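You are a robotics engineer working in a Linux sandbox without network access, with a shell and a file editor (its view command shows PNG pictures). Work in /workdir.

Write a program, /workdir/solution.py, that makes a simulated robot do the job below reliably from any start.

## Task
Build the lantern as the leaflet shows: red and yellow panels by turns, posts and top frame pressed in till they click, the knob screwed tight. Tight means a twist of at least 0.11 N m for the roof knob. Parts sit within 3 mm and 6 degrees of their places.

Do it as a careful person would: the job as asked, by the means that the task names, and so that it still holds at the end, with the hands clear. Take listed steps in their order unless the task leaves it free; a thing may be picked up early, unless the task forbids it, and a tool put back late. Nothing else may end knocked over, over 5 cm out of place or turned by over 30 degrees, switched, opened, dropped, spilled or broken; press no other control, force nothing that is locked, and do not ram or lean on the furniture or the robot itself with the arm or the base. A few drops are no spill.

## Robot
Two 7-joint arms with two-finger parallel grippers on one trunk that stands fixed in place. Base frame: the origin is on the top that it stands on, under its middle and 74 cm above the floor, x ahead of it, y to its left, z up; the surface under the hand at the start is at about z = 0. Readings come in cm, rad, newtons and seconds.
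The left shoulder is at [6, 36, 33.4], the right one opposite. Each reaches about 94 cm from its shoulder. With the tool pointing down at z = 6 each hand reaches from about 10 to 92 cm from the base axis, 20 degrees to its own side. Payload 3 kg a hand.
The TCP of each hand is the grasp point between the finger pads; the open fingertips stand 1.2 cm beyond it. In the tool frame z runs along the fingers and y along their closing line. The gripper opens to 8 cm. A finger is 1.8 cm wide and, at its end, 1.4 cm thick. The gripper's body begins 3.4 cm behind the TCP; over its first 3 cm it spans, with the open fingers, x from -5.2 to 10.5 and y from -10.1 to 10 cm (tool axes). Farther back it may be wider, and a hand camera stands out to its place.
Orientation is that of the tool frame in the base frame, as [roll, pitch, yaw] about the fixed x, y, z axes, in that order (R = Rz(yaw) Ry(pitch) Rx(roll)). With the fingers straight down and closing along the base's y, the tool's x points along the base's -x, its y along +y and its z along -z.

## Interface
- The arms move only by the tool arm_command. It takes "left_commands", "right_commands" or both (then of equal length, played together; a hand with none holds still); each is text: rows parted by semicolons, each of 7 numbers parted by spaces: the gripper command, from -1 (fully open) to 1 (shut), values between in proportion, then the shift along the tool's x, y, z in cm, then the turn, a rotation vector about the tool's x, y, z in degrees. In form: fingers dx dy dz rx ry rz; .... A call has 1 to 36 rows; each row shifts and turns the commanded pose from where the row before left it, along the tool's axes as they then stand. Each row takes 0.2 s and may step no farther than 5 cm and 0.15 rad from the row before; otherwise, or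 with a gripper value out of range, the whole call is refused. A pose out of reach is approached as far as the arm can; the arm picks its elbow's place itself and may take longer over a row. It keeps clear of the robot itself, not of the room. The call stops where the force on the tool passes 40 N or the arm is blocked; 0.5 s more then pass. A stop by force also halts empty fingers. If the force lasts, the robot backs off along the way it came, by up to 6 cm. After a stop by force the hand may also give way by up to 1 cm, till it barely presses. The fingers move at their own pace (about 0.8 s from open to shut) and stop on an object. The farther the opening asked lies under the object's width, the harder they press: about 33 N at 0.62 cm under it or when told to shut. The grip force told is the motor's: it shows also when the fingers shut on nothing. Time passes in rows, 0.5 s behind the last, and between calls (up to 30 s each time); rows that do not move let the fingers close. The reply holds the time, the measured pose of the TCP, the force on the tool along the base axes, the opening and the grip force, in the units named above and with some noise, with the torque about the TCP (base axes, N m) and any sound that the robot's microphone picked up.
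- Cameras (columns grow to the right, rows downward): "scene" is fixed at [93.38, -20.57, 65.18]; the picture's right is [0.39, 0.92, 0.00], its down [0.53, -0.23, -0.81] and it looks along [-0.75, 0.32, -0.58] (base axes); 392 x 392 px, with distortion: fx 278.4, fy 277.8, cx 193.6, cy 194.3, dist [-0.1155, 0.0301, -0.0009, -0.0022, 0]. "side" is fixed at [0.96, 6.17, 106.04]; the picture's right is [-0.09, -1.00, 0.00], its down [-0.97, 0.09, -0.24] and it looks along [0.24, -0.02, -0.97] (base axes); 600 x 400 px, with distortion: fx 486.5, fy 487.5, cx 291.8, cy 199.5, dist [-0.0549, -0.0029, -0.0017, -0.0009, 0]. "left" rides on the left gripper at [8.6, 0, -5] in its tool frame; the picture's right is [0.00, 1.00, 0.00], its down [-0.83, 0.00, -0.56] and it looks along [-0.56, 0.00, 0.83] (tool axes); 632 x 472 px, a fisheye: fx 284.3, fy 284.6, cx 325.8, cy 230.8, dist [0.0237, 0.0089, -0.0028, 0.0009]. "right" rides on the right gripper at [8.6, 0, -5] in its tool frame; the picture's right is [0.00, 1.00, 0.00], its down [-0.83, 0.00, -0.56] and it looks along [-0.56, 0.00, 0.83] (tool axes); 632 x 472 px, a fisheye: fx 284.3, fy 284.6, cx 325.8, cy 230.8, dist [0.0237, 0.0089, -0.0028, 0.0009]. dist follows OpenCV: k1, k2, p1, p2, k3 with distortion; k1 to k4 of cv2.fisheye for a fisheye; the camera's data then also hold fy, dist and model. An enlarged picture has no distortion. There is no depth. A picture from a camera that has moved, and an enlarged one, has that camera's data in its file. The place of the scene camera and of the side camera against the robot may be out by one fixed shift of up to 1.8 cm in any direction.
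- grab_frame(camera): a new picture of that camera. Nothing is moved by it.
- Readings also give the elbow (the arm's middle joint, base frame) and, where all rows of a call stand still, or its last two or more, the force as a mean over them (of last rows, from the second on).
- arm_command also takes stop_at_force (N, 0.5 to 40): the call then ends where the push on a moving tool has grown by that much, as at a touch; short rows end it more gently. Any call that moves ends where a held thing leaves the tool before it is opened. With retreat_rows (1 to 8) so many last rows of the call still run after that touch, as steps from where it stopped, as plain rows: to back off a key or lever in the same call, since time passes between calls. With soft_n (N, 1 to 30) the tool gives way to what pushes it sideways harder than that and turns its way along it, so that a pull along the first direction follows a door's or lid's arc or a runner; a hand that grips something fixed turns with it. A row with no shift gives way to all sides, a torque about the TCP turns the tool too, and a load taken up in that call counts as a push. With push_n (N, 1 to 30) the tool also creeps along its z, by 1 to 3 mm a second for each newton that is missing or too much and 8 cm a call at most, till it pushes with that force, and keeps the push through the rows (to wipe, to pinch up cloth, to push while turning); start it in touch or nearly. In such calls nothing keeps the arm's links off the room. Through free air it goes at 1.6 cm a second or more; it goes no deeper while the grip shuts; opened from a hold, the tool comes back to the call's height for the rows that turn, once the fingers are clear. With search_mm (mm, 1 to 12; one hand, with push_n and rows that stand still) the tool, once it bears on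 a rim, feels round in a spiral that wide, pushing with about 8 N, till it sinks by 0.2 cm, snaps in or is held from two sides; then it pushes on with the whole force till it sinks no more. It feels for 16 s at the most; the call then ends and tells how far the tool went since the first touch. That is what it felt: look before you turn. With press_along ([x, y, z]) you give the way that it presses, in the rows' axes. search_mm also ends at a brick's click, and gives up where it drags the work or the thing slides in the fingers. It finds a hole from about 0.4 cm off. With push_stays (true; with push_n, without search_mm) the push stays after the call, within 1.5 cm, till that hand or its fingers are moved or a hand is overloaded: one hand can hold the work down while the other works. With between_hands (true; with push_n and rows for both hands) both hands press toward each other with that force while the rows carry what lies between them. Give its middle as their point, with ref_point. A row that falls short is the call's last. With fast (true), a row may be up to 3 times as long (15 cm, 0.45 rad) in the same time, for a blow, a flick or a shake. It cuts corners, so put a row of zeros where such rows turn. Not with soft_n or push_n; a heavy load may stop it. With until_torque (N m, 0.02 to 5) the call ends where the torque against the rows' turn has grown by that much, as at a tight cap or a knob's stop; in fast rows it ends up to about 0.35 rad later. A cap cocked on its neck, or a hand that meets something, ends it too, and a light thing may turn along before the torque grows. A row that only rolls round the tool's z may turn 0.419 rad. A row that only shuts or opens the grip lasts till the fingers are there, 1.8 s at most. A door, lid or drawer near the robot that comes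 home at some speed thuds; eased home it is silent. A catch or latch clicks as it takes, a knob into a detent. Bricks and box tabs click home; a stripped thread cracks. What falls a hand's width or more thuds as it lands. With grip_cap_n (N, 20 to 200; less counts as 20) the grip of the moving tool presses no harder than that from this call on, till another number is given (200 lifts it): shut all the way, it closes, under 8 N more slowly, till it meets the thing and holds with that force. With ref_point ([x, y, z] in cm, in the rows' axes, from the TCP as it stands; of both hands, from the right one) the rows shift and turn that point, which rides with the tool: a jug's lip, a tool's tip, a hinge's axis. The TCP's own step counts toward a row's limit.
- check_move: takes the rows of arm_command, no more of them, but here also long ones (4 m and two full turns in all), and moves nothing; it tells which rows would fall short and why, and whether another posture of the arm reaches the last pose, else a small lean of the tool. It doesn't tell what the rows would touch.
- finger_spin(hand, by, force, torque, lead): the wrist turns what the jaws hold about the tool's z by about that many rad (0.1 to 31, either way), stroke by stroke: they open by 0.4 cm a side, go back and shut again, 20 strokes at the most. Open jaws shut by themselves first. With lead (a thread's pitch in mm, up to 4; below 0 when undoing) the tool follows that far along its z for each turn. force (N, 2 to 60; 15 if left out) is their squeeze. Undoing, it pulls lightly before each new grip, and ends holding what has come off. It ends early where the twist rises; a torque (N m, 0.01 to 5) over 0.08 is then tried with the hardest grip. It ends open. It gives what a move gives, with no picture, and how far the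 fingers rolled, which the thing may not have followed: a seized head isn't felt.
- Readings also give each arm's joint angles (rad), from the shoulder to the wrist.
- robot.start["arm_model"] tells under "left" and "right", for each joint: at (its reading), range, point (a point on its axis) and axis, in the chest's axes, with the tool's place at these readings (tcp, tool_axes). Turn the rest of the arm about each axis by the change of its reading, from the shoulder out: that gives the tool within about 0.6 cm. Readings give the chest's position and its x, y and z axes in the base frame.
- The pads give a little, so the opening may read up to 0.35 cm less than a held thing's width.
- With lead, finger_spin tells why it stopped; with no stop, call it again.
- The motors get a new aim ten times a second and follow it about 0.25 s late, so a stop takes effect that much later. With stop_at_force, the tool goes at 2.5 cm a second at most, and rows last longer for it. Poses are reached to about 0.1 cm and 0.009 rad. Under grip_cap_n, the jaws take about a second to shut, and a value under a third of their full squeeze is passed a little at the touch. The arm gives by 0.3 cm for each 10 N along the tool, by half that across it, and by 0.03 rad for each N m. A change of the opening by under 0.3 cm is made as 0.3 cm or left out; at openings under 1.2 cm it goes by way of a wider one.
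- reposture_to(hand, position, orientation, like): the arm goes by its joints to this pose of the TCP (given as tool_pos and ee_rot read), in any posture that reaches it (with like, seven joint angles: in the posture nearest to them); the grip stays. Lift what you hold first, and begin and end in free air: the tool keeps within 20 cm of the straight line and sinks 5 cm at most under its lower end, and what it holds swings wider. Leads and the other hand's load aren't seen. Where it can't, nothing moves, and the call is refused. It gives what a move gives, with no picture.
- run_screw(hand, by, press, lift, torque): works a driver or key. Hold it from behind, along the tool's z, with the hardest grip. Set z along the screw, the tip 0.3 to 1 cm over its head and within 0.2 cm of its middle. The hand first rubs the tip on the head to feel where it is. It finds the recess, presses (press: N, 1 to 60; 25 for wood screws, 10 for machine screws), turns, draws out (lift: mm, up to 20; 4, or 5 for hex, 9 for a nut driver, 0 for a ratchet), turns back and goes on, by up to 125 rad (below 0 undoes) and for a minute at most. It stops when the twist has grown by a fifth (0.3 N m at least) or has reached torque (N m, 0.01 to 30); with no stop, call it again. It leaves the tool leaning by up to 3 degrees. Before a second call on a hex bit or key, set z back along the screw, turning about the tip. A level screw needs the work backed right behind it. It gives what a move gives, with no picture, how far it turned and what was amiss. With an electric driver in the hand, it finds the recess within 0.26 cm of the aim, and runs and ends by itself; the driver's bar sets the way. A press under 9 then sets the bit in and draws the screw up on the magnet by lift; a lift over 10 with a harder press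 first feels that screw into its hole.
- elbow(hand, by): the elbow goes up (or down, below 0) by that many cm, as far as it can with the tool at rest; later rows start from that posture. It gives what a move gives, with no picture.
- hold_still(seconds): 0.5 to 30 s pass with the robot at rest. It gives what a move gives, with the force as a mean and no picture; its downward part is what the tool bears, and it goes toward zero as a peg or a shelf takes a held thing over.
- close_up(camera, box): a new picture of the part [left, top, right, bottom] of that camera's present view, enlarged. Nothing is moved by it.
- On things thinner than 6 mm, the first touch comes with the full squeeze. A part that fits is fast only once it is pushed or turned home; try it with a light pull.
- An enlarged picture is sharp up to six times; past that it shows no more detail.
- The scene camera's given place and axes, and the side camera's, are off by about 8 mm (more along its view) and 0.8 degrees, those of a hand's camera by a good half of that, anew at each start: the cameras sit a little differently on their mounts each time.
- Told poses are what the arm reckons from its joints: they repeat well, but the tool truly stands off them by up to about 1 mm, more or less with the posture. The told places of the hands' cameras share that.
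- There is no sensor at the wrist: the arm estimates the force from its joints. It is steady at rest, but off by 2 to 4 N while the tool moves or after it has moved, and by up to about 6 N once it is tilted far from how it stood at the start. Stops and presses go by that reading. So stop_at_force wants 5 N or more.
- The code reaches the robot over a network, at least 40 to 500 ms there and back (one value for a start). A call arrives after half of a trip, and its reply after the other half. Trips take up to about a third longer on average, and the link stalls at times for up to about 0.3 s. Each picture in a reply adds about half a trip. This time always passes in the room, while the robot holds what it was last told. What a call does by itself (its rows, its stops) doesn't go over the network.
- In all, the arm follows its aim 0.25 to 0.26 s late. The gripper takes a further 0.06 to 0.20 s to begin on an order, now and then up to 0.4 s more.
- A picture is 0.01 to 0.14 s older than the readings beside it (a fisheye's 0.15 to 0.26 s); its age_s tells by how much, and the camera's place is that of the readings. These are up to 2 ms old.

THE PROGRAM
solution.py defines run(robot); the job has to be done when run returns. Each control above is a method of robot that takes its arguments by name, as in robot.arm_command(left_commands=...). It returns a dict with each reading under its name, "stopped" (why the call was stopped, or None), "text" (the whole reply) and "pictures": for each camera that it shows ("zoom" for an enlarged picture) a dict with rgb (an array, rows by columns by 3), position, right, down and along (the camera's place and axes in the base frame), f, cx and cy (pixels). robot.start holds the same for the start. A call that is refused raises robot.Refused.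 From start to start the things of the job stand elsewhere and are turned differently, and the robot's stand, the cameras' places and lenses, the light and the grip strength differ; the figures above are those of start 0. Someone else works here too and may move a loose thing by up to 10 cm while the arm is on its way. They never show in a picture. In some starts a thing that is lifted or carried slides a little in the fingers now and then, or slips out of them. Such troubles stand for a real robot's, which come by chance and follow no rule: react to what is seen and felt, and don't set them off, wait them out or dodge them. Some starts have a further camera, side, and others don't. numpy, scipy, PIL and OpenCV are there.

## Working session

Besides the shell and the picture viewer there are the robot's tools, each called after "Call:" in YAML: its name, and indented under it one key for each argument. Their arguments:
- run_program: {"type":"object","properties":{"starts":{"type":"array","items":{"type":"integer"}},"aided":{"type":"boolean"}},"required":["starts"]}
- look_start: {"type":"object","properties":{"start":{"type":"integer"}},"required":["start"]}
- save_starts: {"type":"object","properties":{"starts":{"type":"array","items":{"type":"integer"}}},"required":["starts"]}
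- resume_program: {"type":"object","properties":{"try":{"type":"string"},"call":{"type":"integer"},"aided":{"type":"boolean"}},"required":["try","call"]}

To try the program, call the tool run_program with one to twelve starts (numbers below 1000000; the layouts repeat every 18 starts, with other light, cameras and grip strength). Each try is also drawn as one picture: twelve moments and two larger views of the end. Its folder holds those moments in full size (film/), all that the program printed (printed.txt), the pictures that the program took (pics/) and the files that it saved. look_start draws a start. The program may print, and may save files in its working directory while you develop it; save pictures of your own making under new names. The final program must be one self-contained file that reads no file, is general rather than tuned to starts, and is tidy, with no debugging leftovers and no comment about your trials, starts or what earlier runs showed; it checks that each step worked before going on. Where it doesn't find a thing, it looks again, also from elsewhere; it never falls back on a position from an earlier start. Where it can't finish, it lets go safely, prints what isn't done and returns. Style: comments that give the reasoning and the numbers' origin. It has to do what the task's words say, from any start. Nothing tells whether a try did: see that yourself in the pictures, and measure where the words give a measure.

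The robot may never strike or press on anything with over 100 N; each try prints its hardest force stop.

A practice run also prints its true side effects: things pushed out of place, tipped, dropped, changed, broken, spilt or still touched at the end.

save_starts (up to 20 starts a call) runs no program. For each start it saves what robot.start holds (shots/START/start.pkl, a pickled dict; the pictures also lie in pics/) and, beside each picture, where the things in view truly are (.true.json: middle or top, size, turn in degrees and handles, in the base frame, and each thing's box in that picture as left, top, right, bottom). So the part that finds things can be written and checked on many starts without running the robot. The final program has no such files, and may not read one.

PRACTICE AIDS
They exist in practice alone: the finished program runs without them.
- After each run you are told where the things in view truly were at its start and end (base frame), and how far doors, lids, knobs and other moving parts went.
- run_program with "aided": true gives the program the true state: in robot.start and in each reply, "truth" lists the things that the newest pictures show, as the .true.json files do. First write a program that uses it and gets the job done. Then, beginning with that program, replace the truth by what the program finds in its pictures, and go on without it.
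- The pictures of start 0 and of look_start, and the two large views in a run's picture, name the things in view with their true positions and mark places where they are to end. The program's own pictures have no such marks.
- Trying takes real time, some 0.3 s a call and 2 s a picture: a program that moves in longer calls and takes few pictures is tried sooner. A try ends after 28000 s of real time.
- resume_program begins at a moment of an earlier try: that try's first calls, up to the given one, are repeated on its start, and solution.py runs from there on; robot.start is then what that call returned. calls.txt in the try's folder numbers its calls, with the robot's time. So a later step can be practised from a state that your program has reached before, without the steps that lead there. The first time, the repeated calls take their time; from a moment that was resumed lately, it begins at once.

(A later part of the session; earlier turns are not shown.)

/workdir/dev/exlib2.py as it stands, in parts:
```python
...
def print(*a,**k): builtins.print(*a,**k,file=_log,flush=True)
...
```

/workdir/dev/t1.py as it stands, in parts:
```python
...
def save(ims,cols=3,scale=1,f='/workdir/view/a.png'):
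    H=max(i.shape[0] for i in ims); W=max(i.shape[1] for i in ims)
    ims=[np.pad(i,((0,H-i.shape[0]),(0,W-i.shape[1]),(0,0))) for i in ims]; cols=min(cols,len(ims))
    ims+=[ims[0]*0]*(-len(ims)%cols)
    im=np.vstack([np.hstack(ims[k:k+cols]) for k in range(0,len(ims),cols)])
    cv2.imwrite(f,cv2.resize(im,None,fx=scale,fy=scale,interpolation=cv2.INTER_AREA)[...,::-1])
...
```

```bash
cd /workdir && sed -n 1,330p src/6_planner.py
```

```text
# ------------------------------------------------------------------------------------------------
# Choosing arms, grips and routes
# ------------------------------------------------------------------------------------------------

class Unfinished(Exception):
    """The job can't go on."""


class Setback(Exception):
    """A step went wrong, and is to be tried again after a new look."""


# One way to move a part: the arm, the tool's pose at the pick, the part's pose in the tool frame,
# the part's width and the jaws' opening, the part's pose at the goal, and its seat on the base
# (None if it is only set down).
Way = namedtuple("Way", "arm tool hold width opening goal seat", defaults=(None, None))

LOOK_DISTANCE = 7.0     # a part is measured from this far before its grip
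RUN_UP = 10.0           # from this far back along its fingers, a hand that nudges a panel can rise past the roof
FINGER_ROOM = 0.6       # beside the part, for each open finger
CRUISE = 26.0           # at this height a held post passes over the standing ones, and the fingers over the knob


def in_the_open(pose):
    """Whether the hand is clear of the pedestals however it turns."""
    return pose[0, 3] > 28 or abs(pose[1, 3]) > 62


def crowding(gap, least, ample):
    """A cost that is 0 with an ample gap, rises to 3 at the least allowed, and is infinite below."""
    return np.where(gap < least, np.inf, 3 * np.clip((ample - gap) / (ample - least), 0, 1) ** 2)


def unlikeness(one, other):
    """How far two tool poses are apart, in rad and dm."""
    return length(step_between(one, other) * [0.1, 0.1, 0.1, 1, 1, 1])


def squared(pose):
    """A lying round part's pose, spun about its own axis till its y is level."""
    if abs(pose[2, 2]) > 0.9:
        return pose
    level = unit(np.cross(UP, pose[:3, 2]))
    out = pose.copy()
    out[:3, :2] = np.c_[np.cross(level, pose[:3, 2]), level]
    return out


class Planner:
    def __init__(self, arms, table):
        self.arms, self.table = arms, table
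        self.busy = set(arms)       # the arms that aren't parked

    def obstacles(self, *without):
        """Things that have been seen only from afar may stand 0.5 cm off."""
        return np.vstack([MAST, self.table.racks] + [thing.spheres + [0, 0, 0, 0.5 * (not thing.known)]
                                                     for thing in self.table.things if thing not in without])

    def lowest(self, tools, width):
        """The height of the hand's lowest point. A far-leaning hand may have its fingers on the table
        and its body over a tray, so points over a higher top than the TCP count as that much lower."""
        corners = low_corners(tools, width)
        floors = self.table.floor(corners.reshape(-1, 3)).reshape(corners.shape[:2])
        return (corners[..., 2] - np.maximum(0, floors - self.table.floor(tools[:, :3, 3])[:, None])).min(1)

    def costs(self, arm, tools, width, obstacles):
        """How awkward each tool pose is; infinite where it can't be taken."""
        costs = np.full(len(tools), np.inf)
        keep = np.flatnonzero((tools[:, 2, 2] < 0.1)
                              & (self.lowest(tools, width) > self.table.floor(tools[:, :3, 3]) - 0.03))
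        if not len(keep):
            return costs
        strain, _, links = arm.postures(tools[keep])
        # The robot keeps its wrists about 18 cm from its pedestals' axes.
        clear = cdist(links[:, :3].reshape(-1, 3), PEDESTALS[:, :3]).reshape(len(keep), -1).min(1)
        strain += 3 * np.clip((23 - clear) / 6, 0, 1.6) ** 2
        strain += crowding(pedestal_room(tools[keep]), -0.2, 2.5)
        strain += crowding(hand_gaps(tools[keep], width, PEDESTALS), 0.3, 1.5)
        strain += 0.04 * np.maximum(0, length(tools[keep, :2, 3] - arm.shoulder[:2]) - 45)
        keep, links, strain = (values[np.isfinite(strain)] for values in (keep, links, strain))
        if not len(keep):
            return costs
        tall = obstacles[obstacles[:, 2] > 4]
        room = (cdist(links.reshape(-1, 3), tall[:, :3]) - tall[:, 3]).min(1).reshape(len(keep), -1)
        room = np.minimum(room, links[..., 2] - 1.5).min(1) - 6.0       # the links' radius
        lean = np.arccos(np.clip(-tools[keep, 2, 2], -1, 1))
        costs[keep] = (strain + 1.0 * lean ** 2 + 1.0 * lean + crowding(room, 0.0, 5.0)
                       + crowding(hand_gaps(tools[keep], width, obstacles), 0.15, 1.3))
        return costs

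    # ---- routes. A load is a (thing, way) pair, or None for an empty hand.

    def room_along(self, poses, load):
        """The least gap on a path for the hand and for its load."""
        poses = subdivided(poses, 3, 10)
        thing, way = load or (None, None)
        obstacles = np.vstack([self.obstacles(thing), PEDESTALS])
        gaps = [hand_gaps(poses, way.width if load else OPEN, obstacles).min(), pedestal_room(poses).min() + 2]
        if load:
            gaps += [sphere_gap(moved_balls(pose @ way.hold, thing.kind.spheres), obstacles) for pose in poses]
        return min(gaps)

    def ways_out(self, arm, pose, height, load=None):
        """Paths from the pose up and out into the open, where the hand is free to turn; the
        roomiest first. Beside a pedestal the hand may have to rise only a little, or to back off
        along its fingers, so as to pass under the shoulder. And a wrist that rises past its own
        shoulder folds the elbow up to its stop, unless the flange keeps 33 cm from it."""
        paths, flange = [], -20.7 * pose[:3, 2]
        for rise, back in ((height, 0), (11, 0), (3, 9), (7, 0), (3, 0), (3, 4), (0, 4), (0, 0))[:6 if load else 8]:
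            lifted = raised(pose, np.clip(height - pose[2, 3], 0, rise))
            clear = lifted @ shift(0, 0, -back)
            x, y, z = clear[:3, 3]
            y = arm.side * np.clip(arm.side * y, -18, 66)
            unfolded = arm.shoulder[0] - flange[0] + np.sqrt(max(0, 33 ** 2 - (y + flange[1] - arm.shoulder[1]) ** 2))
            outside = clear.copy()
            outside[:3, 3] = min(52, max(x, 32, unfolded * (height >= CRUISE))), y, max(z, height)
            paths.append([lifted, clear, outside] if back else [lifted, outside])
            if height < CRUISE or in_the_open(pose) and x > unfolded - 3:
                return paths
        rooms = np.array([min(3.0, self.room_along(path, load)) for path in paths])
        return [paths[k] for k in np.argsort(-rooms, kind="stable")[:5] if rooms[k] > min(0.8, rooms.max() - 0.1)]

    def routes(self, arm, start, goal, load=None):
        """Yields routes at the least height that keeps clear of everything on the way across."""
        roll = arm.reading("joint angles")[6] if np.allclose(start, arm.pose) else None

        def through(out, back):
            return [*out, *arm.swing(out[-1], back[-1], roll), *back[-2::-1], goal]

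        if load:
            # It is carried low where there is room, so that it doesn't fall far if it slips out.
            thing, way = load
            hang = max(end[2, 3] - apply(end @ way.hold, thing.kind.spheres[:, :3])[:, 2].min()
                       for end in (start, goal))
            for height in (height for height in (hang + 6.5, hang + 11.5) if height < CRUISE):
                path = through(*(self.ways_out(arm, end, height, load)[0] for end in (start, goal)))
                if self.room_along(path[:-1], load) > 1.5 and np.isfinite(
                        self.costs(arm, subdivided(path[:-1], 6, 20), way.width, self.obstacles(thing))).all():
                    yield path
                    break
        for height in (CRUISE, 32, 40):
            outs, backs = (self.ways_out(arm, end, height, load) for end in (start, goal))
            if self.room_along([outs[0][-1], *arm.swing(outs[0][-1], backs[0][-1], roll)], load) > 2.0:
                break
        for i, j in sorted(np.ndindex(len(outs), len(backs)), key=sum)[:8]:
            yield through(outs[i], backs[j])

    def route(self, arm, goal, load=None):
        """The first route from where the arm stands that the robot confirms, or None."""
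        return next((path for path in self.routes(arm, arm.pose, goal, load) if arm.reaches(path)), None)

    def withdraw(self, arm, height=CRUISE, load=None):
        """Takes the hand up into the open; if no other way is free, then back the way it came."""
        for _ in range(4):
            outs = self.ways_out(arm, arm.pose, height, load)
            if arm.way_back and length(arm.way_back[0][:3, 3] - arm.pose[:3, 3]) < 10:
                outs.append(arm.way_back)
            out = next((out for out in outs if arm.reaches(out)), None)
            if out and not arm.follow(out) or not self.work_loose(arm, load):
                return

    def work_loose(self, arm, load):
        """For an arm that is caught between its own limits: of the short moves in all directions,
        makes the one that gains the most room from the shoulders. Returns whether there was one."""
        def freedom(path):
            points = apply(path[-1], np.outer([0, -20.7], UP))
            return np.hypot(points[:, 0] - 6, np.abs(points[:, 1]) - 36).sum() + 0.5 * points[0, 2]

        start = arm.pose
        paths = [[raised(start, rise), shift(*step) @ raised(start, rise)] for rise in (0, 2.5)
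                 for step in np.vstack([circle(size, slope * size, 8) for size in (4, 9) for slope in (-0.5, 0, 0.6)])]
        least, low = min(0.5, self.room_along([start, start], load) - 0.1), min(start[2, 3] - 0.1, 12)
        for path in sorted(paths, key=freedom, reverse=True)[:60]:
            if path[-1][2, 3] > low and self.room_along(path, load) > least and arm.reaches(path):
                note("LOOSE", arm.name, describe(start), describe(path[-1]))  #DEV
                arm.follow(path, stop_at_force=12)
                return True
        return False

    def untwist(self, arm, load=None):
        """Brings a wandered elbow back up. That swings the hand, so it is done high over the table."""
        self.withdraw(arm, 40, load)
        if arm.pose[2, 3] > 37:
            pose = arm.pose if load else downward(heading(arm.pose[:3, 3] - arm.shoulder))
            pose[:3, 3] = 42, arm.pose[1, 3], 40
            arm.reposture(pose)
        note("UNTWIST", arm.name, describe(arm.pose), arm.reading("joint angles"))  #DEV

    def park(self, arm):
        """Swings the arm out to its own side, where it leaves the whole table to the other."""
        place = shift(14, 76 * arm.side, 38) @ downward(80 * arm.side)
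        self.withdraw(arm, 38)
        if arm.pose[2, 3] > 35:
            arm.reposture(place)
        if not arm.is_at(place):
            self.travel(arm, place)
        self.busy.remove(arm)

    def use(self, arm):
        """Parks the other arm, and draws this one out of a tight place. Arms with a load stay."""
        for other in self.arms:
            if other is not arm and other in self.busy and not other.shut:
                self.park(other)
        if arm in self.busy and not arm.shut:
            if not in_the_open(arm.pose):
                self.withdraw(arm)
            if arm.twisted:
                note("twisted", arm.reading("joint angles"))  #DEV
                self.untwist(arm)

    def travel(self, arm, goal, load=None):
        path = self.route(arm, goal, load)
        stopped = arm.follow(path) if path else "out of reach"
        if stopped == "out of reach":
            note("REPOSTURE", arm.link.readings["text"][:200])  #DEV
            self.untwist(arm, load)
            path = self.route(arm, goal, load)
            stopped = arm.follow(path) if path else stopped
        note("travel", arm.name, describe(goal), step_between(arm.pose, goal), stopped, "via z%.0f" % max(p[2, 3] for p in path or [goal]))  #DEV
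        if stopped or not arm.is_at(goal):
            raise Setback(f"the {arm.name} arm didn't get through")
        outside = [k for k, pose in enumerate(path) if in_the_open(pose)]
        arm.way_back = [] if in_the_open(goal) else path[max(outside, default=0):][::-1]

    def go(self, arm, goal):
        self.use(arm)
        self.busy.add(arm)
        self.travel(arm, goal)

    def aside(self, arm, tool, step, held=None):
        """The tool pose moved by the level part of the step or by its opposite, whichever is easier."""
        sides = np.array([shift(*way * length(step) * unit(step * [1, 1, 0])) @ tool for way in (-1, 1)])
        costs = self.costs(arm, sides, OPEN, self.obstacles(held))
        return sides[np.argmin(np.minimum(costs, 50) + 0.02 * length(sides[:, :3, 3] - arm.shoulder))]

    def lookout(self, thing, way):
        """Where the hand stands to measure the thing: straight before its grip, or beside that
        place if the thing is edge-on or hidden from there."""
        look = backed(way.tool, LOOK_DISTANCE)
        eye = (look @ way.arm.camera)[:3, 3]
        if thing.kind.facing(thing.pose, eye) < 0.5:
            return self.aside(way.arm, look, 5 * thing.pose[:3, 1])
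        if hidden(eye, thing.spheres[:, :3], self.table.spheres(thing) + [0, 0, 0, 0.1]).mean() > 0.8:
            return self.aside(way.arm, look, 8 * look[:3, 1])
        return look

    def overlooking(self, arm, tool, rise):
        """A leaning hand's camera looks past what lies under it. So that hand rises, to lift its
        load over the posts, and stands back till the lantern is well within its picture."""
        for back in range(0, 21, 3):
            pose = shift(*(rise * (back > 0) * UP - back * unit(tool[:3, 2] * [1, 1, 0]))) @ tool
            x, _, z = (inverse(pose) @ self.table.lantern.pose)[:3, 3] - arm.camera[:3, 3]
            if tool[2, 2] < -0.9 or 3 < np.degrees(np.arctan2(-x, z)) < 55:
                break
        return pose

    def first_reachable(self, options, run_up=0.0):
        """Goes to the cheapest of (cost, arm, tool pose) that the robot can reach, or to so far
        before it. Poses like a refused one are passed over. Returns the arm and the pose."""
        refused = []
        for cost, arm, tool in sorted(options, key=lambda option: option[0]):
            if not np.isfinite(cost) or len(refused) == 16:
                break
            if all(other is not arm or unlikeness(tool, pose) > 0.3 for other, pose in refused):
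                self.use(arm)
                before = tool @ shift(0, 0, -run_up)
                if any(arm.reaches([*path, tool, before]) for path in self.routes(arm, arm.pose, before)):
                    note("FIRST", round(cost, 1), len(refused), arm.name, describe(tool))  #DEV
                    self.go(arm, before)
                    return arm, tool
                note(" first?", round(cost, 1), arm.name, describe(tool), arm.link.readings["text"][:170])  #DEV
                refused.append((arm, tool))
        raise Setback("no hand gets there")

    def go_and_see(self, thing, earlier=(), holder=None):
        """Brings a hand camera to where it sees the thing freely, from another side than the earlier
        views, and returns its arm. If one arm holds the thing, the other looks from its own side."""
        sight = unit(np.array([-0.35, 0.0, 1.0]))       # in the tool frame; it passes the fingers
        near = (24 if holder else 16) + np.ptp(thing.spheres[:, :3], axis=0).max()
        tools = np.array([downward(yaw, pitch) for yaw in range(0, 360, 30) for pitch in (-15, 0, 20, 45, 65)] * 2)
        distances = np.repeat([near, near + 10], len(tools) // 2)
        eyes = thing.middle - distances[:, None] * (tools[:, :3, :3] @ sight)
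        tools[:, :3, 3] = eyes - tools[:, :3, :3] @ self.arms[0].camera[:3, 3]
        obstacles = np.vstack([self.obstacles(), holder.spheres if holder else NO_BALLS])
        blockers = np.vstack([self.obstacles(thing), PEDESTALS, holder.spheres if holder else NO_BALLS])
        blockers = blockers[length(blockers[:, :3] - thing.middle) < near + 20]
        costs = 12 * np.array([hidden(eye, thing.spheres[:, :3], blockers).mean() for eye in eyes])
        costs += 0.1 * (distances - near) + 10 * (1 - thing.kind.facing(thing.pose, eyes))
        costs += crowding(hand_gaps(tools, OPEN, obstacles), 2.5, 5.0)
        for view in earlier:
            costs += [0.15 * max(0, 40 - angle_between(eye - thing.middle, view.eye - thing.middle)) for eye in eyes]
        if holder:
            costs[holder.side * (thing.middle[1] - tools[:, 1, 3]) < 12] = np.inf
        options = []
        for arm in (arm for arm in self.arms if arm is not holder):
            total = costs + self.costs(arm, tools, OPEN, obstacles) + (arm not in self.busy)
            options += [(cost, arm, tool) for cost, tool in zip(total, tools)]
        return self.first_reachable(options)[0]

    def go_and_see_lean(self, slot, earlier):
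        """Brings a hand camera to a place, other than the earlier ones, from which a panel of the
        finished lantern shows slantwise and under the roof's edge. Returns its arm."""
        lantern, obstacles = self.table.lantern, self.obstacles()
        panel, blockers = lantern.pose @ slot, np.vstack([self.obstacles(lantern), PEDESTALS, self.around(slot)])
        points = apply(panel, lattice([-1.9, 1.9], [0], [2, 4, 6, 8, 10]))
        # The camera may be rolled, and have the panel anywhere from 10 to 40 degrees off the fingers' direction.
        aims = np.array([turn("z", roll) @ turn("y", off) @ shift(*-self.arms[0].camera[:3, 3])
                         for roll in range(0, 360, 30) for off in (10, 40)])
        tools, costs = [], []
        for slant, pitch, distance in lattice([-54, -46, -38, 38, 46, 54], [45, 58, 70, 82], [17, 23, 30]):
            sight = shift(*points.mean(0)) @ downward(heading(-panel[:3, 1]) + slant, pitch) @ shift(0, 0, -distance)
            eye = sight[:3, 3]
            # How far the edges that show move across the picture as the panel leans.
            plain = length(points[~hidden(eye, points, blockers), 2]) * np.sin(np.radians(abs(slant))) / distance
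            tools += list(sight @ aims)
            costs += [2 / (plain + 0.01) + 3 * sum(length(eye - view.eye) < 8 for view in earlier)] * len(aims)
        tools = np.array(tools)
        costs += crowding(hand_gaps(tools, OPEN, obstacles), 1.5, 4.0)
        tools, costs = tools[costs < 20], costs[costs < 20]
        options = []
        for arm in self.arms:
            total = costs + self.costs(arm, tools, OPEN, obstacles) + (arm not in self.busy)
            options += [(cost, arm, tool) for cost, tool in zip(total, tools)]
        return self.first_reachable(options)[0]

    def around(self, slot):
        """The lantern's spheres, but for those of the panel in this slot."""
        return moved_balls(self.table.lantern.pose, self.table.lantern.kind.without(slot).spheres)
```

```bash
cd /workdir && sed -n 180,190p runs/057_start208/calls.txt | cut -c1-400; ls runs/057_start208/film
```

```text
180 270.9 s hold_still
181 271.2 s close_up
182 271.8 s check_move
183 273.8 s arm_command
184 274.7 s arm_command
185 275.8 s arm_command
186 277.1 s arm_command
187 278.2 s arm_command
188 280.7 s arm_command
189 281.9 s arm_command
190 283.0 s arm_command
00_0s.png
01_53s.png
02_112s.png
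03_166s.png
04_258s.png
05_412s.png
06_642s.png
07_836s.png
08_1036s.png
09_1219s.png
10_1500s.png
11_1839s.png
```

```bash
cd /workdir && sed -n 330,620p src/6_planner.py
```

```text
    def go_to_nudge(self, slot, lean):
        """Brings a hand before a panel. Returns its arm, and the tool pose in which one of the open
        fingers has pushed the panel to this inward lean. There is little room between roof, leaflet
        and mast, so many poses are tried."""
        face = self.table.lantern.pose @ slot @ turn("x", -lean) @ shift(0, -0.15)
        inward, obstacles = face[:3, 1], np.vstack([self.obstacles(self.table.lantern), self.around(slot)])
        # Swing, pitch and roll of the hand, and where on the panel it pushes. Lower down it would shove the lantern.
        draws = RANDOM.uniform([-55, 38, -35, -0.8, 5.0], [55, 70, 35, 0.8, 7.0], (4000, 5))
        tools = np.array([downward(heading(-inward) + swing, pitch) @ turn("z", roll + 180 * (k % 4 == 0))
                          for k, (swing, pitch, roll, _, _) in enumerate(draws)])
        corners = apply(tools, lattice([-0.9, 0.9], [-OPEN / 2 - 1.4, OPEN / 2 + 1.4], [1.2]))
        leading = corners[np.arange(len(tools)), np.argmax(corners @ inward, 1)]
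        tools[:, :3, 3] = apply(face, np.c_[draws[:, 3], np.zeros(len(draws)), draws[:, 4]]) - leading
        tools = tools[hand_gaps(tools, OPEN, obstacles) > 0.15]
        options = []
        for arm in self.arms:
            costs = np.maximum(*(self.costs(arm, tools @ shift(0, 0, -back), OPEN, obstacles) for back in (0, RUN_UP)))
            options += [(cost + (arm not in self.busy), arm, tool) for cost, tool in zip(costs, tools)]
        return self.first_reachable(options, RUN_UP)

    # ---- grips and goals

    def picks(self, thing, *without):
        """Ways to take the thing, with their costs; they have no goal yet."""
        kind, obstacles = thing.kind, self.obstacles(thing, *without)
        if isinstance(kind, Panel) and abs(thing.pose[2, 1]) > 0.9:
            # A flat panel is only 0.3 cm thick, so the fingertips may touch what it lies on.
            obstacles[obstacles[:, 2] + obstacles[:, 3] < thing.middle[2] + 0.4, 3] -= 0.45
        pose, fallen = thing.pose if kind.period else squared(thing.pose), thing.pose[2, 2] < 0.9
        # A light part that lies free turns into line as the jaws close, so they may come askew.
        slews = (0, -15, 15, -30, 30) if kind in (KNOB, POST) and abs(pose[2, 2]) < 0.3 else (0,)
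        # What lies on another thing may leave the fingertips only 0.3 cm to go past its middle.
        depths = (np.inf, 0.3) if fallen and kind.small else (np.inf,)
        found = []
        for grip, slew, depth in itertools.product(kind.grips + (kind.spare_grips if fallen else []), slews, depths):
            opening = min(OPEN, max(1.4, grip.width + 2 * FINGER_ROOM + 0.06 * abs(slew)))
            turned = shift(*thing.middle) @ turn("z", slew) @ shift(*-thing.middle) @ pose
            spun = np.array([turned @ turn("z", spin) @ grip.frame for spin in grip.spins])
            tilts = np.array([downward(0, tilt) for tilt in range(-180, 180, 10 if in_the_open(pose) else 5)])
            tools = (spun @ tilts[:, None]).reshape(-1, 4, 4)
            # A low part is taken as deep as the top under it lets the fingertips go; a flat one
            # with the fingertips on that top.
            floor = self.table.floor(tools[:, :3, 3])
            floor += 0.15 * (tools[:, 2, 3] > floor + 0.4)
            if tools[0, 2, 3] - depth < floor[0] + 0.2 and np.isfinite(depth):
                continue
            lift = np.maximum(0, np.maximum(floor, tools[:, 2, 3] - depth) - self.lowest(tools, opening))
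            tools[:, 2, 3] += lift
            slant = np.abs(tools[:, 2, 1])
            fits = np.flatnonzero((lift < 1.4) & (slant < (0.75 if kind.period else 0.35)) & (tools[:, 2, 2] < 0.1))
            fits = fits[hand_gaps(tools[fits], opening, thing.spheres) > 0.1]
            if not len(fits):
                continue
            gaps = [hand_gaps(np.array([backed(tool, distance) for tool in tools[fits]]), opening, obstacles)
                    for distance in (2.0, 4.5, LOOK_DISTANCE)]
            on_the_way = crowding(np.min(gaps, axis=0), 0.15, 0.6)
            for arm in self.arms:
                costs = np.full(len(tools), np.inf)
                costs[fits] = self.costs(arm, tools[fits], opening, obstacles) + on_the_way
                costs += grip.cost + 5 * lift + 5 * slant + abs(slew) / 12 + 0.3 * (arm not in self.busy)
                for row in np.arange(len(tools)).reshape(len(tilts), -1):
                    found += [(costs[k], Way(arm, tools[k], inverse(tools[k]) @ turned, grip.width, opening))
                              for k in row[np.argsort(costs[row])[:4]] if np.isfinite(costs[k])]
        return found

    def goals(self, thing, seats):
        """Where the thing may go: groups of (cost, pose, seat), the cheapest first in each.
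        Setting it down for a new grip costs extra."""
        kind, extra = thing.kind, 6.0 + 6 * thing.set_down
        spots = self.free_spots(thing) if kind.small else []
        upright = self.stand_goals(thing) if kind in self.table.stands else self.upright_goals(thing, spots)
        # A panel is laid down again only once it can then be stood up.
        lying = [] if seats and self.at_rack_end(thing) else self.lying_goals(thing, spots)
        groups = [[(extra + cost, pose, None) for cost, pose in sorted(group, key=lambda goal: goal[0])]
                  for group in (upright, lying)]
        return [group for group in ([(0.0, self.table.lantern.pose @ seat, seat) for seat in seats], *groups) if group]

    def at_rack_end(self, thing):
        """A panel that lies flat is stood up by a hand that leans far, and that has room only at
        the rack's far end. Returns what stands there, if the thing is such a panel."""
        if isinstance(thing.kind, Panel) and not self.table.racked(thing):
            end = max(self.table.stands[thing.kind], key=lambda stand: stand[0, 3])
            return next((other for other in self.table.things if self.table.racked(other)
                         and length(other.pose[:3, 3] - end[:3, 3]) < 1.2), None)
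        return None

    def stand_goals(self, thing):
        """The rack's free places. Those farthest from the robot leave the most grips open."""
        stands, others = sorted(self.table.stands[thing.kind], key=lambda stand: -stand[0, 3]), self.table.spheres()
        panels = self.table.of(RED) + self.table.of(YELLOW)
        if self.table.racked(thing) and any(panel.pose[2, 2] < 0.9 for panel in panels):
            del stands[0]       # kept for the fallen panel
        free = [stand for stand in stands if sphere_gap(moved_balls(stand, thing.kind.spheres), others) > 0.3]
        return [(0.7 * k, stand) for k, stand in enumerate(free)]

    def upright_goals(self, thing, spots):
        """Standing it on a free spot is of use if it doesn't stand now, or stands elsewhere. The
        knob rights itself from 20 degrees, as it would tip only from 33."""
        leans = [(0, 0)] + [(lean, yaw) for lean in (10, 20) for yaw in ALL_ROUND if thing.kind is KNOB]
        return [(lean / 10, shift(*spot + 0.86 * np.sin(np.radians(lean)) * UP) @ turn("z", yaw) @ turn("y", lean))
                for spot in spots if thing.pose[2, 2] < 0.9 or length((spot - thing.middle)[:2]) > 10
                for lean, yaw in leans]

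    def lying_goals(self, thing, spots):
        """What is upside down has to lie first; anything else is laid down only as a last resort.
        It is laid so that a hand that leans over its top end by 45 degrees can take it up again."""
        kind, rise = thing.kind, thing.pose[2, 2]
        if rise > 0.9 and kind not in self.table.stands:
            return []
        poses = [shift(*spot) @ turn("z", yaw) @ kind.centred(rest)
                 for spot in spots for yaw in range(0, 360, 30) for rest in kind.rests[1:]]
        poses = [pose for pose in poses
                 if length(pose[:3, 3] - thing.pose[:3, 3]) > 4 or pose[:3, 2] @ thing.pose[:3, 2] < 0.7]
        if not poses:
            return []
        floors = self.table.floor(np.array(poses)[:, :3, 3])
        tools = np.array([shift(*(pose @ kind.grips[0].frame)[:2, 3], max(pose[2, 3], floor + 1.6))
                          @ downward(heading(pose[:3, 2]), 45) for pose, floor in zip(poses, floors)])
        obstacles, rack = self.obstacles(thing), self.table.stands.get(kind)
        costs = np.min([self.costs(arm, tools, 5.6, obstacles) for arm in self.arms
                        if not rack or arm.side * rack[0][1, 3] > 0], axis=0)       # the one that reaches the rack
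        costs += 4 if rise < -0.5 else 10 + 8 * max(rise, 0)
        return [(cost, pose) for cost, pose in zip(costs, poses)
                if np.isfinite(cost) and sphere_gap(moved_balls(pose, kind.spheres), obstacles) > 1]

    def free_spots(self, thing):
        """The roomiest flat spot before each arm and between the two, not so near to an arm that
        its elbow would have to fold."""
        spots = self.table.spots((16, 47), (-54, 55), 3)
        spots = spots[length(np.abs(spots[:, :2]) - self.arms[0].shoulder[:2]) > 30]
        obstacles = self.obstacles(thing)
        room = cdist(spots[:, :2], obstacles[:, :2]) - obstacles[:, 3]
        merit = np.minimum(room.min(1), 7) + 0.3 * np.minimum(room[:, obstacles[:, 2] > 3].min(1), 20)
        merit -= 0.05 * length(np.abs(spots[:, :2]) - (40, 25))
        best = [np.argmax(np.where(np.abs(spots[:, 1] - y) <= 18, merit, -np.inf)) for y in (-36, 0, 36)]
        return [spots[k] for k in best if room[k].min() > 4]

    def places(self, thing, way, goals):
        """The way completed by each of the best goals of a group, with their costs."""
        kind, options = thing.kind, []
        spins = np.array([turn("z", spin) for spin in range(0, 360, kind.period or 15)])
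        for cost, pose, seat in goals:
            # The jaws have to open level, or one of them would shove the part.
            slant = np.abs((pose @ spins @ inverse(way.hold))[:, 2, 1])
            level = slant < min(0.2, slant.min() + 0.03)
            options += [(cost, pose @ spin, None if seat is None else seat @ spin) for spin in spins[level]]
        if not options:
            return []
        poses = np.array([pose for _, pose, _ in options])
        tools = poses @ inverse(way.hold)
        # The fingertips have to stay above the top. A part that is laid down may fall the last bit.
        lift = np.maximum(0, 0.1 + self.table.floor(tools[:, :3, 3]) - self.lowest(tools, way.width))
        poses[:, 2, 3] += lift
        opening = max(1.4, way.width + 2 * FINGER_ROOM)
        costs = self.costs(way.arm, poses @ inverse(way.hold), opening, self.obstacles(thing))
        costs += [cost for cost, _, _ in options] + np.where(lift > 1.1 * (poses[:, 2, 2] < 0.5), np.inf, 3 * lift)
        if kind is KNOB and options[0][2] is not None:
            costs[tools[:, 2, 2] > -0.996] = np.inf       # it is screwed on by turning about the tool's axis
        return [(costs[k], way._replace(goal=poses[k], seat=options[k][2]))
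                for k in np.argsort(costs)[:4] if np.isfinite(costs[k])]

    def approach(self, thing, way):
        """A path to the way's pick that the robot confirms, or None."""
        self.use(way.arm)
        paths = (path + [backed(way.tool, LOOK_DISTANCE), way.tool]
                 for path in self.routes(way.arm, way.arm.pose, self.lookout(thing, way)))
        return next((path for path in paths if way.arm.reaches(path)), None)

    def delivers(self, thing, way, approach):
        """Whether the robot can go on from the end of the approach to the way's goal."""
        tool = way.goal @ inverse(way.hold)
        paths = self.routes(way.arm, approach[-1], raised(tool, thing.kind.fitting.hover), (thing, way))
        return any(way.arm.reaches([*approach, *path, tool]) for path in paths)

    def choose(self, thing, seats):
        """The cheapest way to move the thing that the robot confirms, or None. Goals are worked out
        only for the picks that come to the front of the queue."""
        groups, order = self.goals(thing, seats), itertools.count()
        queue = [(cost + goals[0][0], next(order), 0, way, goals)
                 for cost, way in self.picks(thing) for goals in groups]
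        heapq.heapify(queue)
        refused = []        # tool poses that the robot can't reach; those like them are put off
        while queue and len(refused) < 40:
            cost, _, delay, way, goals = heapq.heappop(queue)
            arm, ends = way.arm, [way.tool] + ([] if way.goal is None else [way.goal @ inverse(way.hold)])
            apart = [unlikeness(end, pose)
                     for other, pose in refused + 3 * thing.failed if other is arm for end in ends]
            doubt = 0.7 * sum(gap < 0.45 for gap in apart)
            if min(apart, default=1) < 1e-6:
                continue
            if doubt > delay:
                heapq.heappush(queue, (cost + doubt - delay, next(order), doubt, way, goals))
            elif way.goal is None:
                for extra, whole in self.places(thing, way, goals):
                    heapq.heappush(queue, (cost - goals[0][0] + extra, next(order), delay, whole, None))
            else:
                approach = self.approach(thing, way)
                if approach and self.delivers(thing, way, approach):
                    note("WAY", round(cost, 1), arm.name, describe(way.tool), "->", describe(ends[1]), way.seat is not None, way.width)  #DEV
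                    return way
                note(" way?", round(cost, 1), arm.name, describe(way.tool), "->", describe(ends[1]), bool(approach), arm.link.readings["text"][:170])  #DEV
                refused.append((arm, ends[bool(approach)]))
        return None

    def in_the_way(self, thing):
        """A small part that has to move before the thing can, or None."""
        others = [other for other in self.table.things if other is not thing and other.kind.small]
        options = []
        for cost, way in sorted(self.picks(thing, *others), key=lambda option: option[0])[:80]:
            path = np.array([backed(way.tool, distance) for distance in (0, 3.5, LOOK_DISTANCE)])
            blocking = [other for other in others if hand_gaps(path, way.opening, other.spheres).min() < 0.7]
            if blocking:
                options.append((cost + 5 * len(blocking), way, blocking))
        for _, way, blocking in sorted(options, key=lambda option: option[0])[:20]:
            if self.approach(thing, way):
                return min(blocking, key=lambda other: length(other.middle - thing.middle))
        return None

    def drag_steps(self, thing):
        """Level steps for a fallen part, the best first, with their costs: for what the part would
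        run into, and for how hard it would be to take where it ends, however it has turned by then."""
        steps = np.vstack([circle(distance, 0, 16) for distance in (4, 7, 11, 15)])
        obstacles, along = self.obstacles(thing), heading(thing.pose[:3, 2])
        ends = (thing.middle + steps) * [1, 1, 0]
        ends[:, 2] = self.table.floor(ends) + 1.6
        tools = np.array([shift(*end) @ downward(along + swing + flip, pitch) for end in ends
                          for swing in (-25, 25) for flip in (0, 180) for pitch in (0, 45)])
        grips = np.min([self.costs(arm, tools, 5.6, obstacles) for arm in self.arms], axis=0)
        costs = np.minimum(grips.reshape(len(steps), 2, -1).min(2), 10).mean(1) + 0.15 * length(steps)
        near = np.vstack([obstacles, PEDESTALS])
        near = near[length(near[:, :3] - thing.middle) < 32]
        touch = min(0, sphere_gap(thing.spheres, near))
        for k, step in enumerate(steps):
            gaps = [sphere_gap(thing.spheres + np.r_[part * step, 0], near)
                    for part in np.linspace(0, 1, 1 + int(length(step)))[1:]]
            costs[k] += 2 * np.maximum(0, touch - np.array(gaps)).sum() ** 0.5
        costs += thing.stuck * RANDOM.random(len(steps))        # so that what failed isn't just repeated
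        return [(costs[k], steps[k]) for k in np.argsort(costs)[:10]]

    def choose_drag(self, thing):
        """The arm, the tool's pose on the thing and the step by which to drag it, or None."""
        # The fingertips go on its middle line, as they would tip it and slide off at an edge.
        spheres, points = thing.spheres, apply(thing.pose, np.outer([0.35, 0.7, 1, 1.3, 1.65], thing.kind.middle))
        for point in points:
            point[2] = spheres[length(spheres[:, :2] - point[:2]) < 1.0, 2:].sum(1).max(initial=point[2])
        tools = np.array([shift(*point) @ downward(yaw, pitch) @ shift(0.9 * np.sign(pitch), 0, -1.2)
                          for point in points for yaw in range(0, 360, 15) for pitch in (0, 25, 45, 60)])
        obstacles = self.obstacles(thing)
        free = hand_gaps(np.array([backed(tool, LOOK_DISTANCE) for tool in tools]), OPEN, obstacles) > 0.3
        tools = tools[free & (hand_gaps(shift(0, 0, 2) @ tools, 0, thing.spheres) > 0.2)]
        options, steps = [], self.drag_steps(thing)
        for arm in self.arms:
            costs = self.costs(arm, tools, 0, obstacles)
            best = [k for k in np.argsort(costs)[:60] if np.isfinite(costs[k])]
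            for cost, step in steps if best else ():
                later = np.max([self.costs(arm, shift(*part * step) @ tools[best], 0, obstacles)
                                for part in (0.25, 0.5, 0.75, 1)], axis=0)
                # Taken by its leading end, it trails behind the fingers.
                lead = (apply(tools[best], 1.2 * UP[None])[:, 0] - thing.middle) @ unit(step)
                totals = cost + 0.5 * np.maximum(costs[best], later) + 0.3 * np.abs(lead - 2)
                options += [(totals[k], arm, tools[best[k]], step) for k in np.argsort(totals)[:3]]
        for cost, arm, tool, step in sorted(options, key=lambda option: option[0])[:20]:
            self.use(arm)
            end = shift(*step) @ tool
            if np.isfinite(cost) and any(arm.reaches([*path, tool, end, backed(end, LOOK_DISTANCE)])
                                         for path in self.routes(arm, arm.pose, backed(tool, LOOK_DISTANCE))):
                note("DRAG", round(cost, 1), arm.name, describe(tool), step)  #DEV
                return arm, tool, step
        return None

    def still_fits(self, thing, way):
        """Whether the hand has room at the goal with the hold as it has turned out."""
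        tool = way.goal @ inverse(way.hold)
        return np.isfinite(self.costs(way.arm, tool[None], way.width + 0.4, self.obstacles(thing))[0])

    def choose_again(self, thing, way, seats):
        """A new goal for a thing that has shifted in the fingers."""
        options = [option for goals in self.goals(thing, seats) for option in self.places(thing, way, goals)]
        for _, whole in sorted(options, key=lambda option: option[0]):
            if self.delivers(thing, whole, [way.arm.pose]):
                return whole
        return None
```

```bash
cd /workdir && cat src/5_arm.py
```

```text
# ------------------------------------------------------------------------------------------------
# The hand's shape, and the arms
# ------------------------------------------------------------------------------------------------

OPEN = 8.0
SHOULDER_HEIGHT = 33.4
# The robot's fixed parts: the two arm pedestals with their shoulders, and the mast with its foot
# and bracket.
PEDESTALS = np.vstack([balls(lattice([6], [-36, 36], np.arange(3, 36, 4)), 8.0),
                       balls(lattice([1], [-36, 36], [3, 8]), 8.0),
                       balls(lattice([6], [-36, 36], [SHOULDER_HEIGHT - 2]), 12.1)])
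MAST = np.vstack([balls(lattice([0], [0], [2, 3]), 5.6), balls(lattice([0], [0], [7]), 3.5),
                  balls(lattice(np.arange(-9, 3, 1.5), [-1.5, 1.5], [10]), 2.0),
                  balls(np.linspace([-2.4, 0, 12], [-9.3, 1.3, 60], 25), 3.0)])


def downward(yaw, pitch=0.0):
    """Fingers down and camera toward -x, then pitched so that the camera rises, then yawed."""
    return turn("z", yaw) @ turn("y", 180 + pitch)


def hand_boxes(width):
    """The hand as boxes in the tool frame: rows of middle and half size."""
    inner = width / 2
    spans = [(-1.7, 1.7, -10.2, 10.2, -5.0, -3.4), (-2.3, 2.3, -10.2, 10.2, -10.3, -5.0),      # palm
             (-5.2, -2.3, -1.7, 1.7, -8.5, -4.5), (2.3, 7.5, -1.5, 1.5, -10.3, -6.5),          # bracket
             (7.5, 11.0, -1.5, 1.5, -8.5, -4.4), (-4.4, 4.4, -4.4, 4.4, -18.0, -10.3)]         # camera, flange
    for near, far, low, high in ((0.0, 1.4, -0.9, 1.2), (0.1, 2.0, -2.0, -0.9), (0.3, 2.6, -3.4, -2.0)):
        spans += [(-0.9, 0.9, inner + near, inner + far, low, high),
                  (-0.9, 0.9, -inner - far, -inner - near, low, high)]
    spans = np.array(spans, np.float32)
    return (spans[:, ::2] + spans[:, 1::2]) / 2, (spans[:, 1::2] - spans[:, ::2]) / 2


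def finger_spheres(width):
    return np.array([[x, side * (width / 2 + out), z, 0.7] for side in (-1, 1) for x in (-0.35, 0.35)
                     for out, z in ((0.7, 0.6), (0.7, -0.3), (1.2, -1.2), (1.7, -2.1), (1.9, -3.0))])


def hand_gaps(tools, width, spheres):
    """For each tool pose the least distance from the hand to the spheres; at most 10."""
    gaps = np.full(len(tools), 10.0)
    for k in range(0, len(tools), 50):
        batch = tools[k:k + 50]
        near = spheres[(length(spheres[:, None, :3] - batch[:, :3, 3]).min(1) < 22 + spheres[:, 3])]
        if len(near):
            local = apply(inverse(batch), near[:, :3]).astype(np.float32)
            for middle, half in zip(*hand_boxes(width)):
                outside = np.maximum(np.abs(local - middle) - half, 0)
                gaps[k:k + 50] = np.minimum(gaps[k:k + 50], (np.sqrt(np.einsum("ijk,ijk->ij", outside, outside))
                                                             - near[:, 3]).min(1))
    return gaps


def pedestal_room(tools):
    """How much nearer to its pedestals the robot would let the hand come. Its own guard keeps the
    palm 14.5 cm from their axes, and the camera 12.7 cm."""
    points = apply(tools, np.array([[0, -6, -5.1], [0, 0, -5.1], [0, 6, -5.1], [8.6, 0, -7.1]]))
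    distances = np.hypot(points[..., 0] - 6, np.abs(points[..., 1]) - 36)
    return (np.where(points[..., 2] < 50, distances, 30) - [14.5, 14.5, 14.5, 12.7]).min(1)


def low_corners(tools, width):
    """For each tool pose the lowest corner of each of the hand's boxes."""
    middles, halves = hand_boxes(width)
    local = middles - np.sign(tools[:, None, 2, :3]) * halves
    return np.einsum("nij,nkj->nki", tools[:, :3, :3], local) + tools[:, None, :3, 3]


def sphere_gap(these, those):
    if not len(these) or not len(those):
        return np.inf
    return (cdist(these[:, :3], those[:, :3]) - these[:, 3:] - those[:, 3]).min()


def raised(pose, height):
    return shift(0, 0, height) @ pose


def backed(tool, distance):
    """The tool pose drawn back, halfway between straight up and along its fingers."""
    return shift(*distance * unit(UP - tool[:3, 2])) @ tool


def rows_through(poses, fingers):
    """The command rows that lead through the poses."""
    steps = [step_between(np.eye(4), inverse(a) @ b) for a, b in zip(poses, poses[1:])]
    return [" ".join(f"{v:.4f}" for v in (fingers, *step[:3], *np.degrees(step[3:]))) for step in steps]


class Link:
    """The line to the robot. It keeps the newest readings and counts the clicks heard."""

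    def __init__(self, robot):
        self.robot, self.readings, self.clicks = robot, dict(robot.start), 0

    def call(self, control, **arguments):
        reply = getattr(self.robot, control)(**arguments)
        self.readings.update(reply)
        self.count = getattr(self, "count", 0) + 1; watch(control, arguments, reply)  #DEV
        if control != "check_move" and (reply["stopped"] or "heard" in reply["text"] or "reach" in reply["text"]): note("   !", self.count, control, [r[:110] for r in reply["text"].splitlines() if r.startswith(("stopped", "heard")) or "reach" in r])  #DEV
        self.clicks += any(row.startswith("heard") and ("snap" in row or "click" in row)
                           for row in reply["text"].splitlines())
        return reply


class Arm:
    # Ranges (rad) of the joints that limit this job: elbow, wrist pitch and wrist roll.
    ELBOW, PITCH, ROLL = (0.105, 3.037), (-0.576, 3.124), (-3.648, 2.077)

    def __init__(self, link, name):
        self.link, self.name = link, name
        self.side = 1 if name == "left" else -1
        self.shoulder = np.array([6.0, 36.0 * self.side, SHOULDER_HEIGHT])
        self.fingers = -1.0
        self.way_back = []      # the poses by which it came into a tight place, last first
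        self.mount, self.table = np.zeros(6), None
        self.lens = View(link.robot.start["pictures"][name], self.mount)
        self.camera = inverse(self.pose) @ self.lens.told

    def reading(self, name):
        return np.array(self.link.readings[f"{self.name}_{name}"], float)

    @property
    def pose(self):
        pose = shift(*self.reading("tool_pos"))
        pose[:3, :3] = Rotation.from_euler("xyz", self.reading("ee_rot")).as_matrix()
        return pose

    @property
    def width(self):
        return float(self.reading("gripper_width"))

    @property
    def shut(self):
        return self.fingers == 1

    # ---- kinematics; the link lengths are those of robot.start["arm_model"]

    @property
    def spheres(self):
        """The arm as it stands, from the shoulder to the fingers."""
        flange = self.pose @ shift(0, 0, -20.7)
        wrist = flange @ turn("z", self.side * np.degrees(self.reading("joint angles")[6])) @ shift(8.8)
        bones = [self.shoulder, self.reading("elbow"), wrist[:3, 3], flange[:3, 3], apply(self.pose, -12 * UP[None])[0]]
        palm = apply(self.pose, np.vstack([lattice([0], [-8, -4, 0, 4, 8], [-6.5]), [[9, 0, -6.5], [0, 0, -2]]]))
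        return np.vstack([balls(np.linspace(a, b, 6), 6.0) for a, b in zip(bones, bones[1:])]
                         + [balls(palm, 3.0), moved_balls(self.pose, finger_spheres(self.width))])

    def postures(self, tools):
        """The easiest posture for each tool pose: its strain (infinite if there is none), the
        wrist's roll, and points along the wrist and forearm. With the roll given, the other joints
        follow in closed form, so all rolls are tried."""
        rolls = np.linspace(*self.ROLL, 67)[1:-1]
        wrists = tools[:, None] @ np.array([shift(0, 0, -20.7) @ turn("z", self.side * np.degrees(roll)) @ shift(8.8)
                                            for roll in rolls])
        axes, centres = wrists[..., :3, :3], wrists[..., :3, 3]
        x, y, z = np.einsum("nkij,nki->jnk", axes, self.shoulder - centres)
        upper, fore = np.hypot(8.25, 31.6), np.hypot(8.25, 38.4)
        with np.errstate(invalid="ignore"):
            elbow = (np.arctan(8.25 / 31.6) + np.arctan(8.25 / 38.4)
                     + np.arccos((x * x + y * y + z * z - upper ** 2 - fore ** 2) / (2 * upper * fore)))
            out = 8.25 * (1 - np.cos(elbow)) + 31.6 * np.sin(elbow)
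            back = -8.25 * np.sin(elbow) - 31.6 * np.cos(elbow) - 38.4
            twist = -np.arcsin(y / out)
        pitch = (np.arctan2(out * np.cos(twist), back) - np.arctan2(x, z) + 1.5) % (2 * np.pi) - 1.5
        across = 8.25 * np.cos(twist)
        local = np.stack([across * np.cos(pitch) + 38.4 * np.sin(pitch), -8.25 * np.sin(twist),
                          across * np.sin(pitch) - 38.4 * np.cos(pitch)], -1)
        elbows = centres + np.einsum("nkij,nkj->nki", axes, local)
        rise = (elbows[..., 2] - SHOULDER_HEIGHT) / upper
        spare = np.minimum.reduce([self.ELBOW[1] - elbow, elbow - 0.6, pitch - self.PITCH[0], self.PITCH[1] - pitch,
                                   np.broadcast_to(np.minimum(rolls - self.ROLL[0], self.ROLL[1] - rolls), x.shape),
                                   rise + 0.1])
        strain = 3 * np.clip(1 - spare / 0.4, 0, 1) ** 2 + 0.4 * twist ** 2 + 0.6 * (1 - rise)
        strain = np.where(spare > 0, strain, np.inf)
        best = np.arange(len(tools)), np.argmin(strain, 1)
        wrist, flange = centres[best], apply(tools, -20.7 * UP[None])[:, 0]
        links = [flange, (flange + wrist) / 2] + [wrist + part * (elbows[best] - wrist) for part in (0, 0.15, 0.3, 0.5)]
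        return strain[best], rolls[best[1]], np.nan_to_num(np.stack(links, 1))

    def attitude(self, pose, roll):
        """The pose as position, lean and yaw. The yaw counts on past a half turn as the wrist's roll
        does, so that going straight between two attitudes never crosses the roll's end stop."""
        axis = np.cross(-UP, pose[:3, 2])
        lean = unit(axis) * np.radians(angle_between(-UP, pose[:3, 2]))
        yaw = heading(Rotation.from_rotvec(-lean).apply(-pose[:3, 0]))
        expected = heading(pose[:3, 3] - self.shoulder) + self.side * np.degrees(roll)
        return np.r_[pose[:3, 3], lean, expected + wrapped(yaw - expected)]

    def swing(self, start, goal, roll=None):
        """Poses from start to goal, turning the way round that the wrist allows."""
        rolls = self.postures(np.array([start, goal]))[1]
        first, last = self.attitude(start, rolls[0] if roll is None else roll), self.attitude(goal, rolls[1])
        steps = 1 + int(max(abs(last[6] - first[6]) / 40, np.degrees(length(last[3:6] - first[3:6])) / 25))
        return [nudged(downward(key[6]), key[:6]) for key in np.linspace(first, last, steps + 1)[1:]]

    # ---- moving

    def reaches(self, path):
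        """Asks the robot, whose own reckoning of its joints and its body has the last word."""
        try:
            rows = ";".join(rows_through([self.pose, *path], self.fingers))
            return "fall short" not in self.link.call("check_move", **{f"{self.name}_commands": rows})["text"]
        except self.link.robot.Refused:
            return False

    def follow(self, path, **options):
        """Goes through the poses; returns why it ended early, or None. The rows start from the
        measured pose, so each move also takes out the error that the one before left."""
        rows = rows_through(subdivided([self.pose, *path], 4.5, 7.5), self.fingers)
        for k in range(0, len(rows), 36):
            reply = self.link.call("arm_command", **{f"{self.name}_commands": ";".join(rows[k:k + 36])}, **options)
            if reply["stopped"] or "out of reach" in reply["text"]:
                return reply["stopped"] or "out of reach"
        return None

    def roll_room(self):
        """How far the wrist can still roll clockwise, in degrees, keeping 40 from its end stop."""
        roll = self.reading("joint angles")[6]
        return np.degrees(roll - self.ROLL[0] if self.side > 0 else self.ROLL[1] - roll) - 40

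    def roll(self, degrees, pace=22, pause=0, **options):
        """Rolls round the tool's axis by `pace` degrees a row, after a pause of so many rows.
        Returns how far the hand has turned clockwise, and whether it was stopped."""
        count, start = 1 + int(abs(degrees) / pace), heading(self.pose[:3, 0])
        rows = [f"{self.fingers:.4f} 0 0 0 0 0 {angle:.4f}" for angle in [0] * pause + [degrees / count] * count]
        reply = self.link.call("arm_command", **{f"{self.name}_commands": ";".join(rows)}, **options)
        return degrees / 2 + wrapped(start - heading(self.pose[:3, 0]) - degrees / 2), bool(reply["stopped"])

    def snatch(self, distance):
        """Draws the hand back along its fingers in a single fast row."""
        row = f"{self.fingers:.4f} 0 0 {-distance:.4f} 0 0 0"
        self.link.call("arm_command", **{f"{self.name}_commands": row}, fast=True)

    def is_at(self, pose):
        error = step_between(self.pose, pose)
        return length(error[:3]) < 1.5 and length(error[3:]) < 0.1

    def settle(self, pose, within=0.035):
        """Joint friction leaves a move up to 0.1 cm aside. That repeats when the hand comes down
        the same way again, so it can be taken out, and stays out as the hand goes on down."""
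        for _ in range(4):
            error = step_between(self.pose, pose)
            note("    settle", error)  #DEV
            if length(error[:2]) < within and length(error[3:]) < 0.006:
                break
            self.follow([raised(pose, 1.0), pose])

    @property
    def twisted(self):
        """Passing near its own shoulder, the arm swings its elbow out sideways and leaves it there."""
        return abs(self.reading("joint angles")[2]) > 0.6

    def reposture(self, pose):
        """Goes to the pose by the joints, ending with the elbow up. The hand has to be high in free air."""
        facing = -self.side * np.radians(heading(pose[:3, 3] - self.shoulder))
        like = [facing, 0.0, 0.0, 2.3, 0.0, 1.0, self.postures(pose[None])[1][0]]
        try:
            self.link.call("reposture_to", hand=self.name, position=[float(v) for v in pose[:3, 3]],
                           orientation=[float(v) for v in Rotation.from_matrix(pose[:3, :3]).as_euler("xyz")],
                           like=[float(v) for v in like])
        except self.link.robot.Refused as refusal:
            print(f"The {self.name} arm keeps its posture: {refusal}")

    def rest(self):
        """A picture is up to 0.26 s older than its readings, so the arm must have come to rest."""
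        self.link.call("hold_still", seconds=0.5)

    def set_width(self, width):
        self.fingers = 1 - width / 4
        self.follow([self.pose])

    # ---- looking

    def picture(self, reply, name, blockers):
        view = View(reply["pictures"][name], self.mount)
        self.link.pictures = getattr(self.link, "pictures", 0) + 1; view.number, view.truth, view.tool = self.link.pictures, reply.get("truth"), self.pose  #DEV
        view.blockers = np.vstack([moved_balls(self.pose, finger_spheres(self.width)), blockers])
        view.palm = (self.pose @ turn("y", -68))[:3, 0]     # it begins 70 degrees from the fingers' direction
        return view

    def glance(self, blockers=NO_BALLS):
        return self.picture(self.link.call("grab_frame", camera=self.name), self.name, blockers)

    def zoom(self, points, blockers=NO_BALLS):
        """An enlarged picture that holds the points. It shows at most 50 px to the cm, as the
        models are true only to about 0.03 cm, and at most the sixfold size (a box of 105 px)."""
        local = apply(inverse(self.pose @ self.camera @ nudged(np.eye(4), self.mount)), points)
        pixels, size = self.lens.pixels(local), np.array(self.lens.rgb.shape[1::-1])
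        low, high = np.clip(pixels.min(0), 0, size), np.clip(pixels.max(0), 0, size)
        finest = size[0] / 2 * self.lens.picture["f"] / length(local.mean(0)) / 50
        half = np.clip(max((high - low).max() / 2 + 15, finest), 53, 190)
        middle = np.clip((low + high) / 2, half, size - half)
        box = [int(v) for v in (*(middle - half), *(middle + half))]
        return self.picture(self.link.call("close_up", camera=self.name, box=box), "zoom", blockers)
```

```bash
cd /workdir && ls runs/057_start208 | grep -v "^fit\|^cp" ; ls runs/057_start208/pics | sed -n 1,80p | tr '\n' ' '; python3 - <<'E'
from PIL import Image
import glob
ims=[Image.open(f'/workdir/runs/057_start208/film/{n}').convert('RGB') for n in ('03_166s.png','04_258s.png','05_412s.png')]
print([i.size for i in ims])
W=sum(i.size[0] for i in ims); o=Image.new('RGB',(W,ims[0].size[1])); x=0
for i in ims: o.paste(i,(x,0)); x+=i.size[0]
o=o.resize((int(W*1.3),int(ims[0].size[1]*1.3))); o.save('/workdir/view/a.png')
E
```

```text
calls.txt
film
film.png
log.txt
pics
printed.txt
solution.py
000_left.json 000_left.png 000_right.json 000_right.png 000_scene.json 000_scene.png 000_side.json 000_side.png 010_left.json 010_left.png 015_left.json 015_left.png 020_left.json 020_left.png 029_right.json 029_right.png 034_right.json 034_right.png 039_right.json 039_right.png 044_zoom.json 044_zoom.png 049_zoom.json 049_zoom.png 054_zoom.json 054_zoom.png 059_zoom.json 059_zoom.png 069_zoom.json 069_zoom.png 074_zoom.json 074_zoom.png 082_zoom.json 082_zoom.png 087_zoom.json 087_zoom.png 096_left.json 096_left.png 097_zoom.json 097_zoom.png 1004_left.json 1004_left.png 1005_zoom.json 1005_zoom.png 1015_left.json 1015_left.png 1019_left.json 1019_left.png 1023_left.json 1023_left.png 1029_left.json 1029_left.png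 1030_zoom.json 1030_zoom.png 1038_left.json 1038_left.png 1039_zoom.json 1039_zoom.png 1045_left.json 1045_left.png 1046_zoom.json 1046_zoom.png 104_left.json 104_left.png 1053_left.json 1053_left.png 105_zoom.json 105_zoom.png 1060_right.json 1060_right.png 1064_right.json 1064_right.png 1072_left.json 1072_left.png 1073_zoom.json 1073_zoom.png 1081_left.json 1081_left.png 1082_zoom.json 1082_zoom.png [(640, 400), (640, 400), (640, 400)]
```

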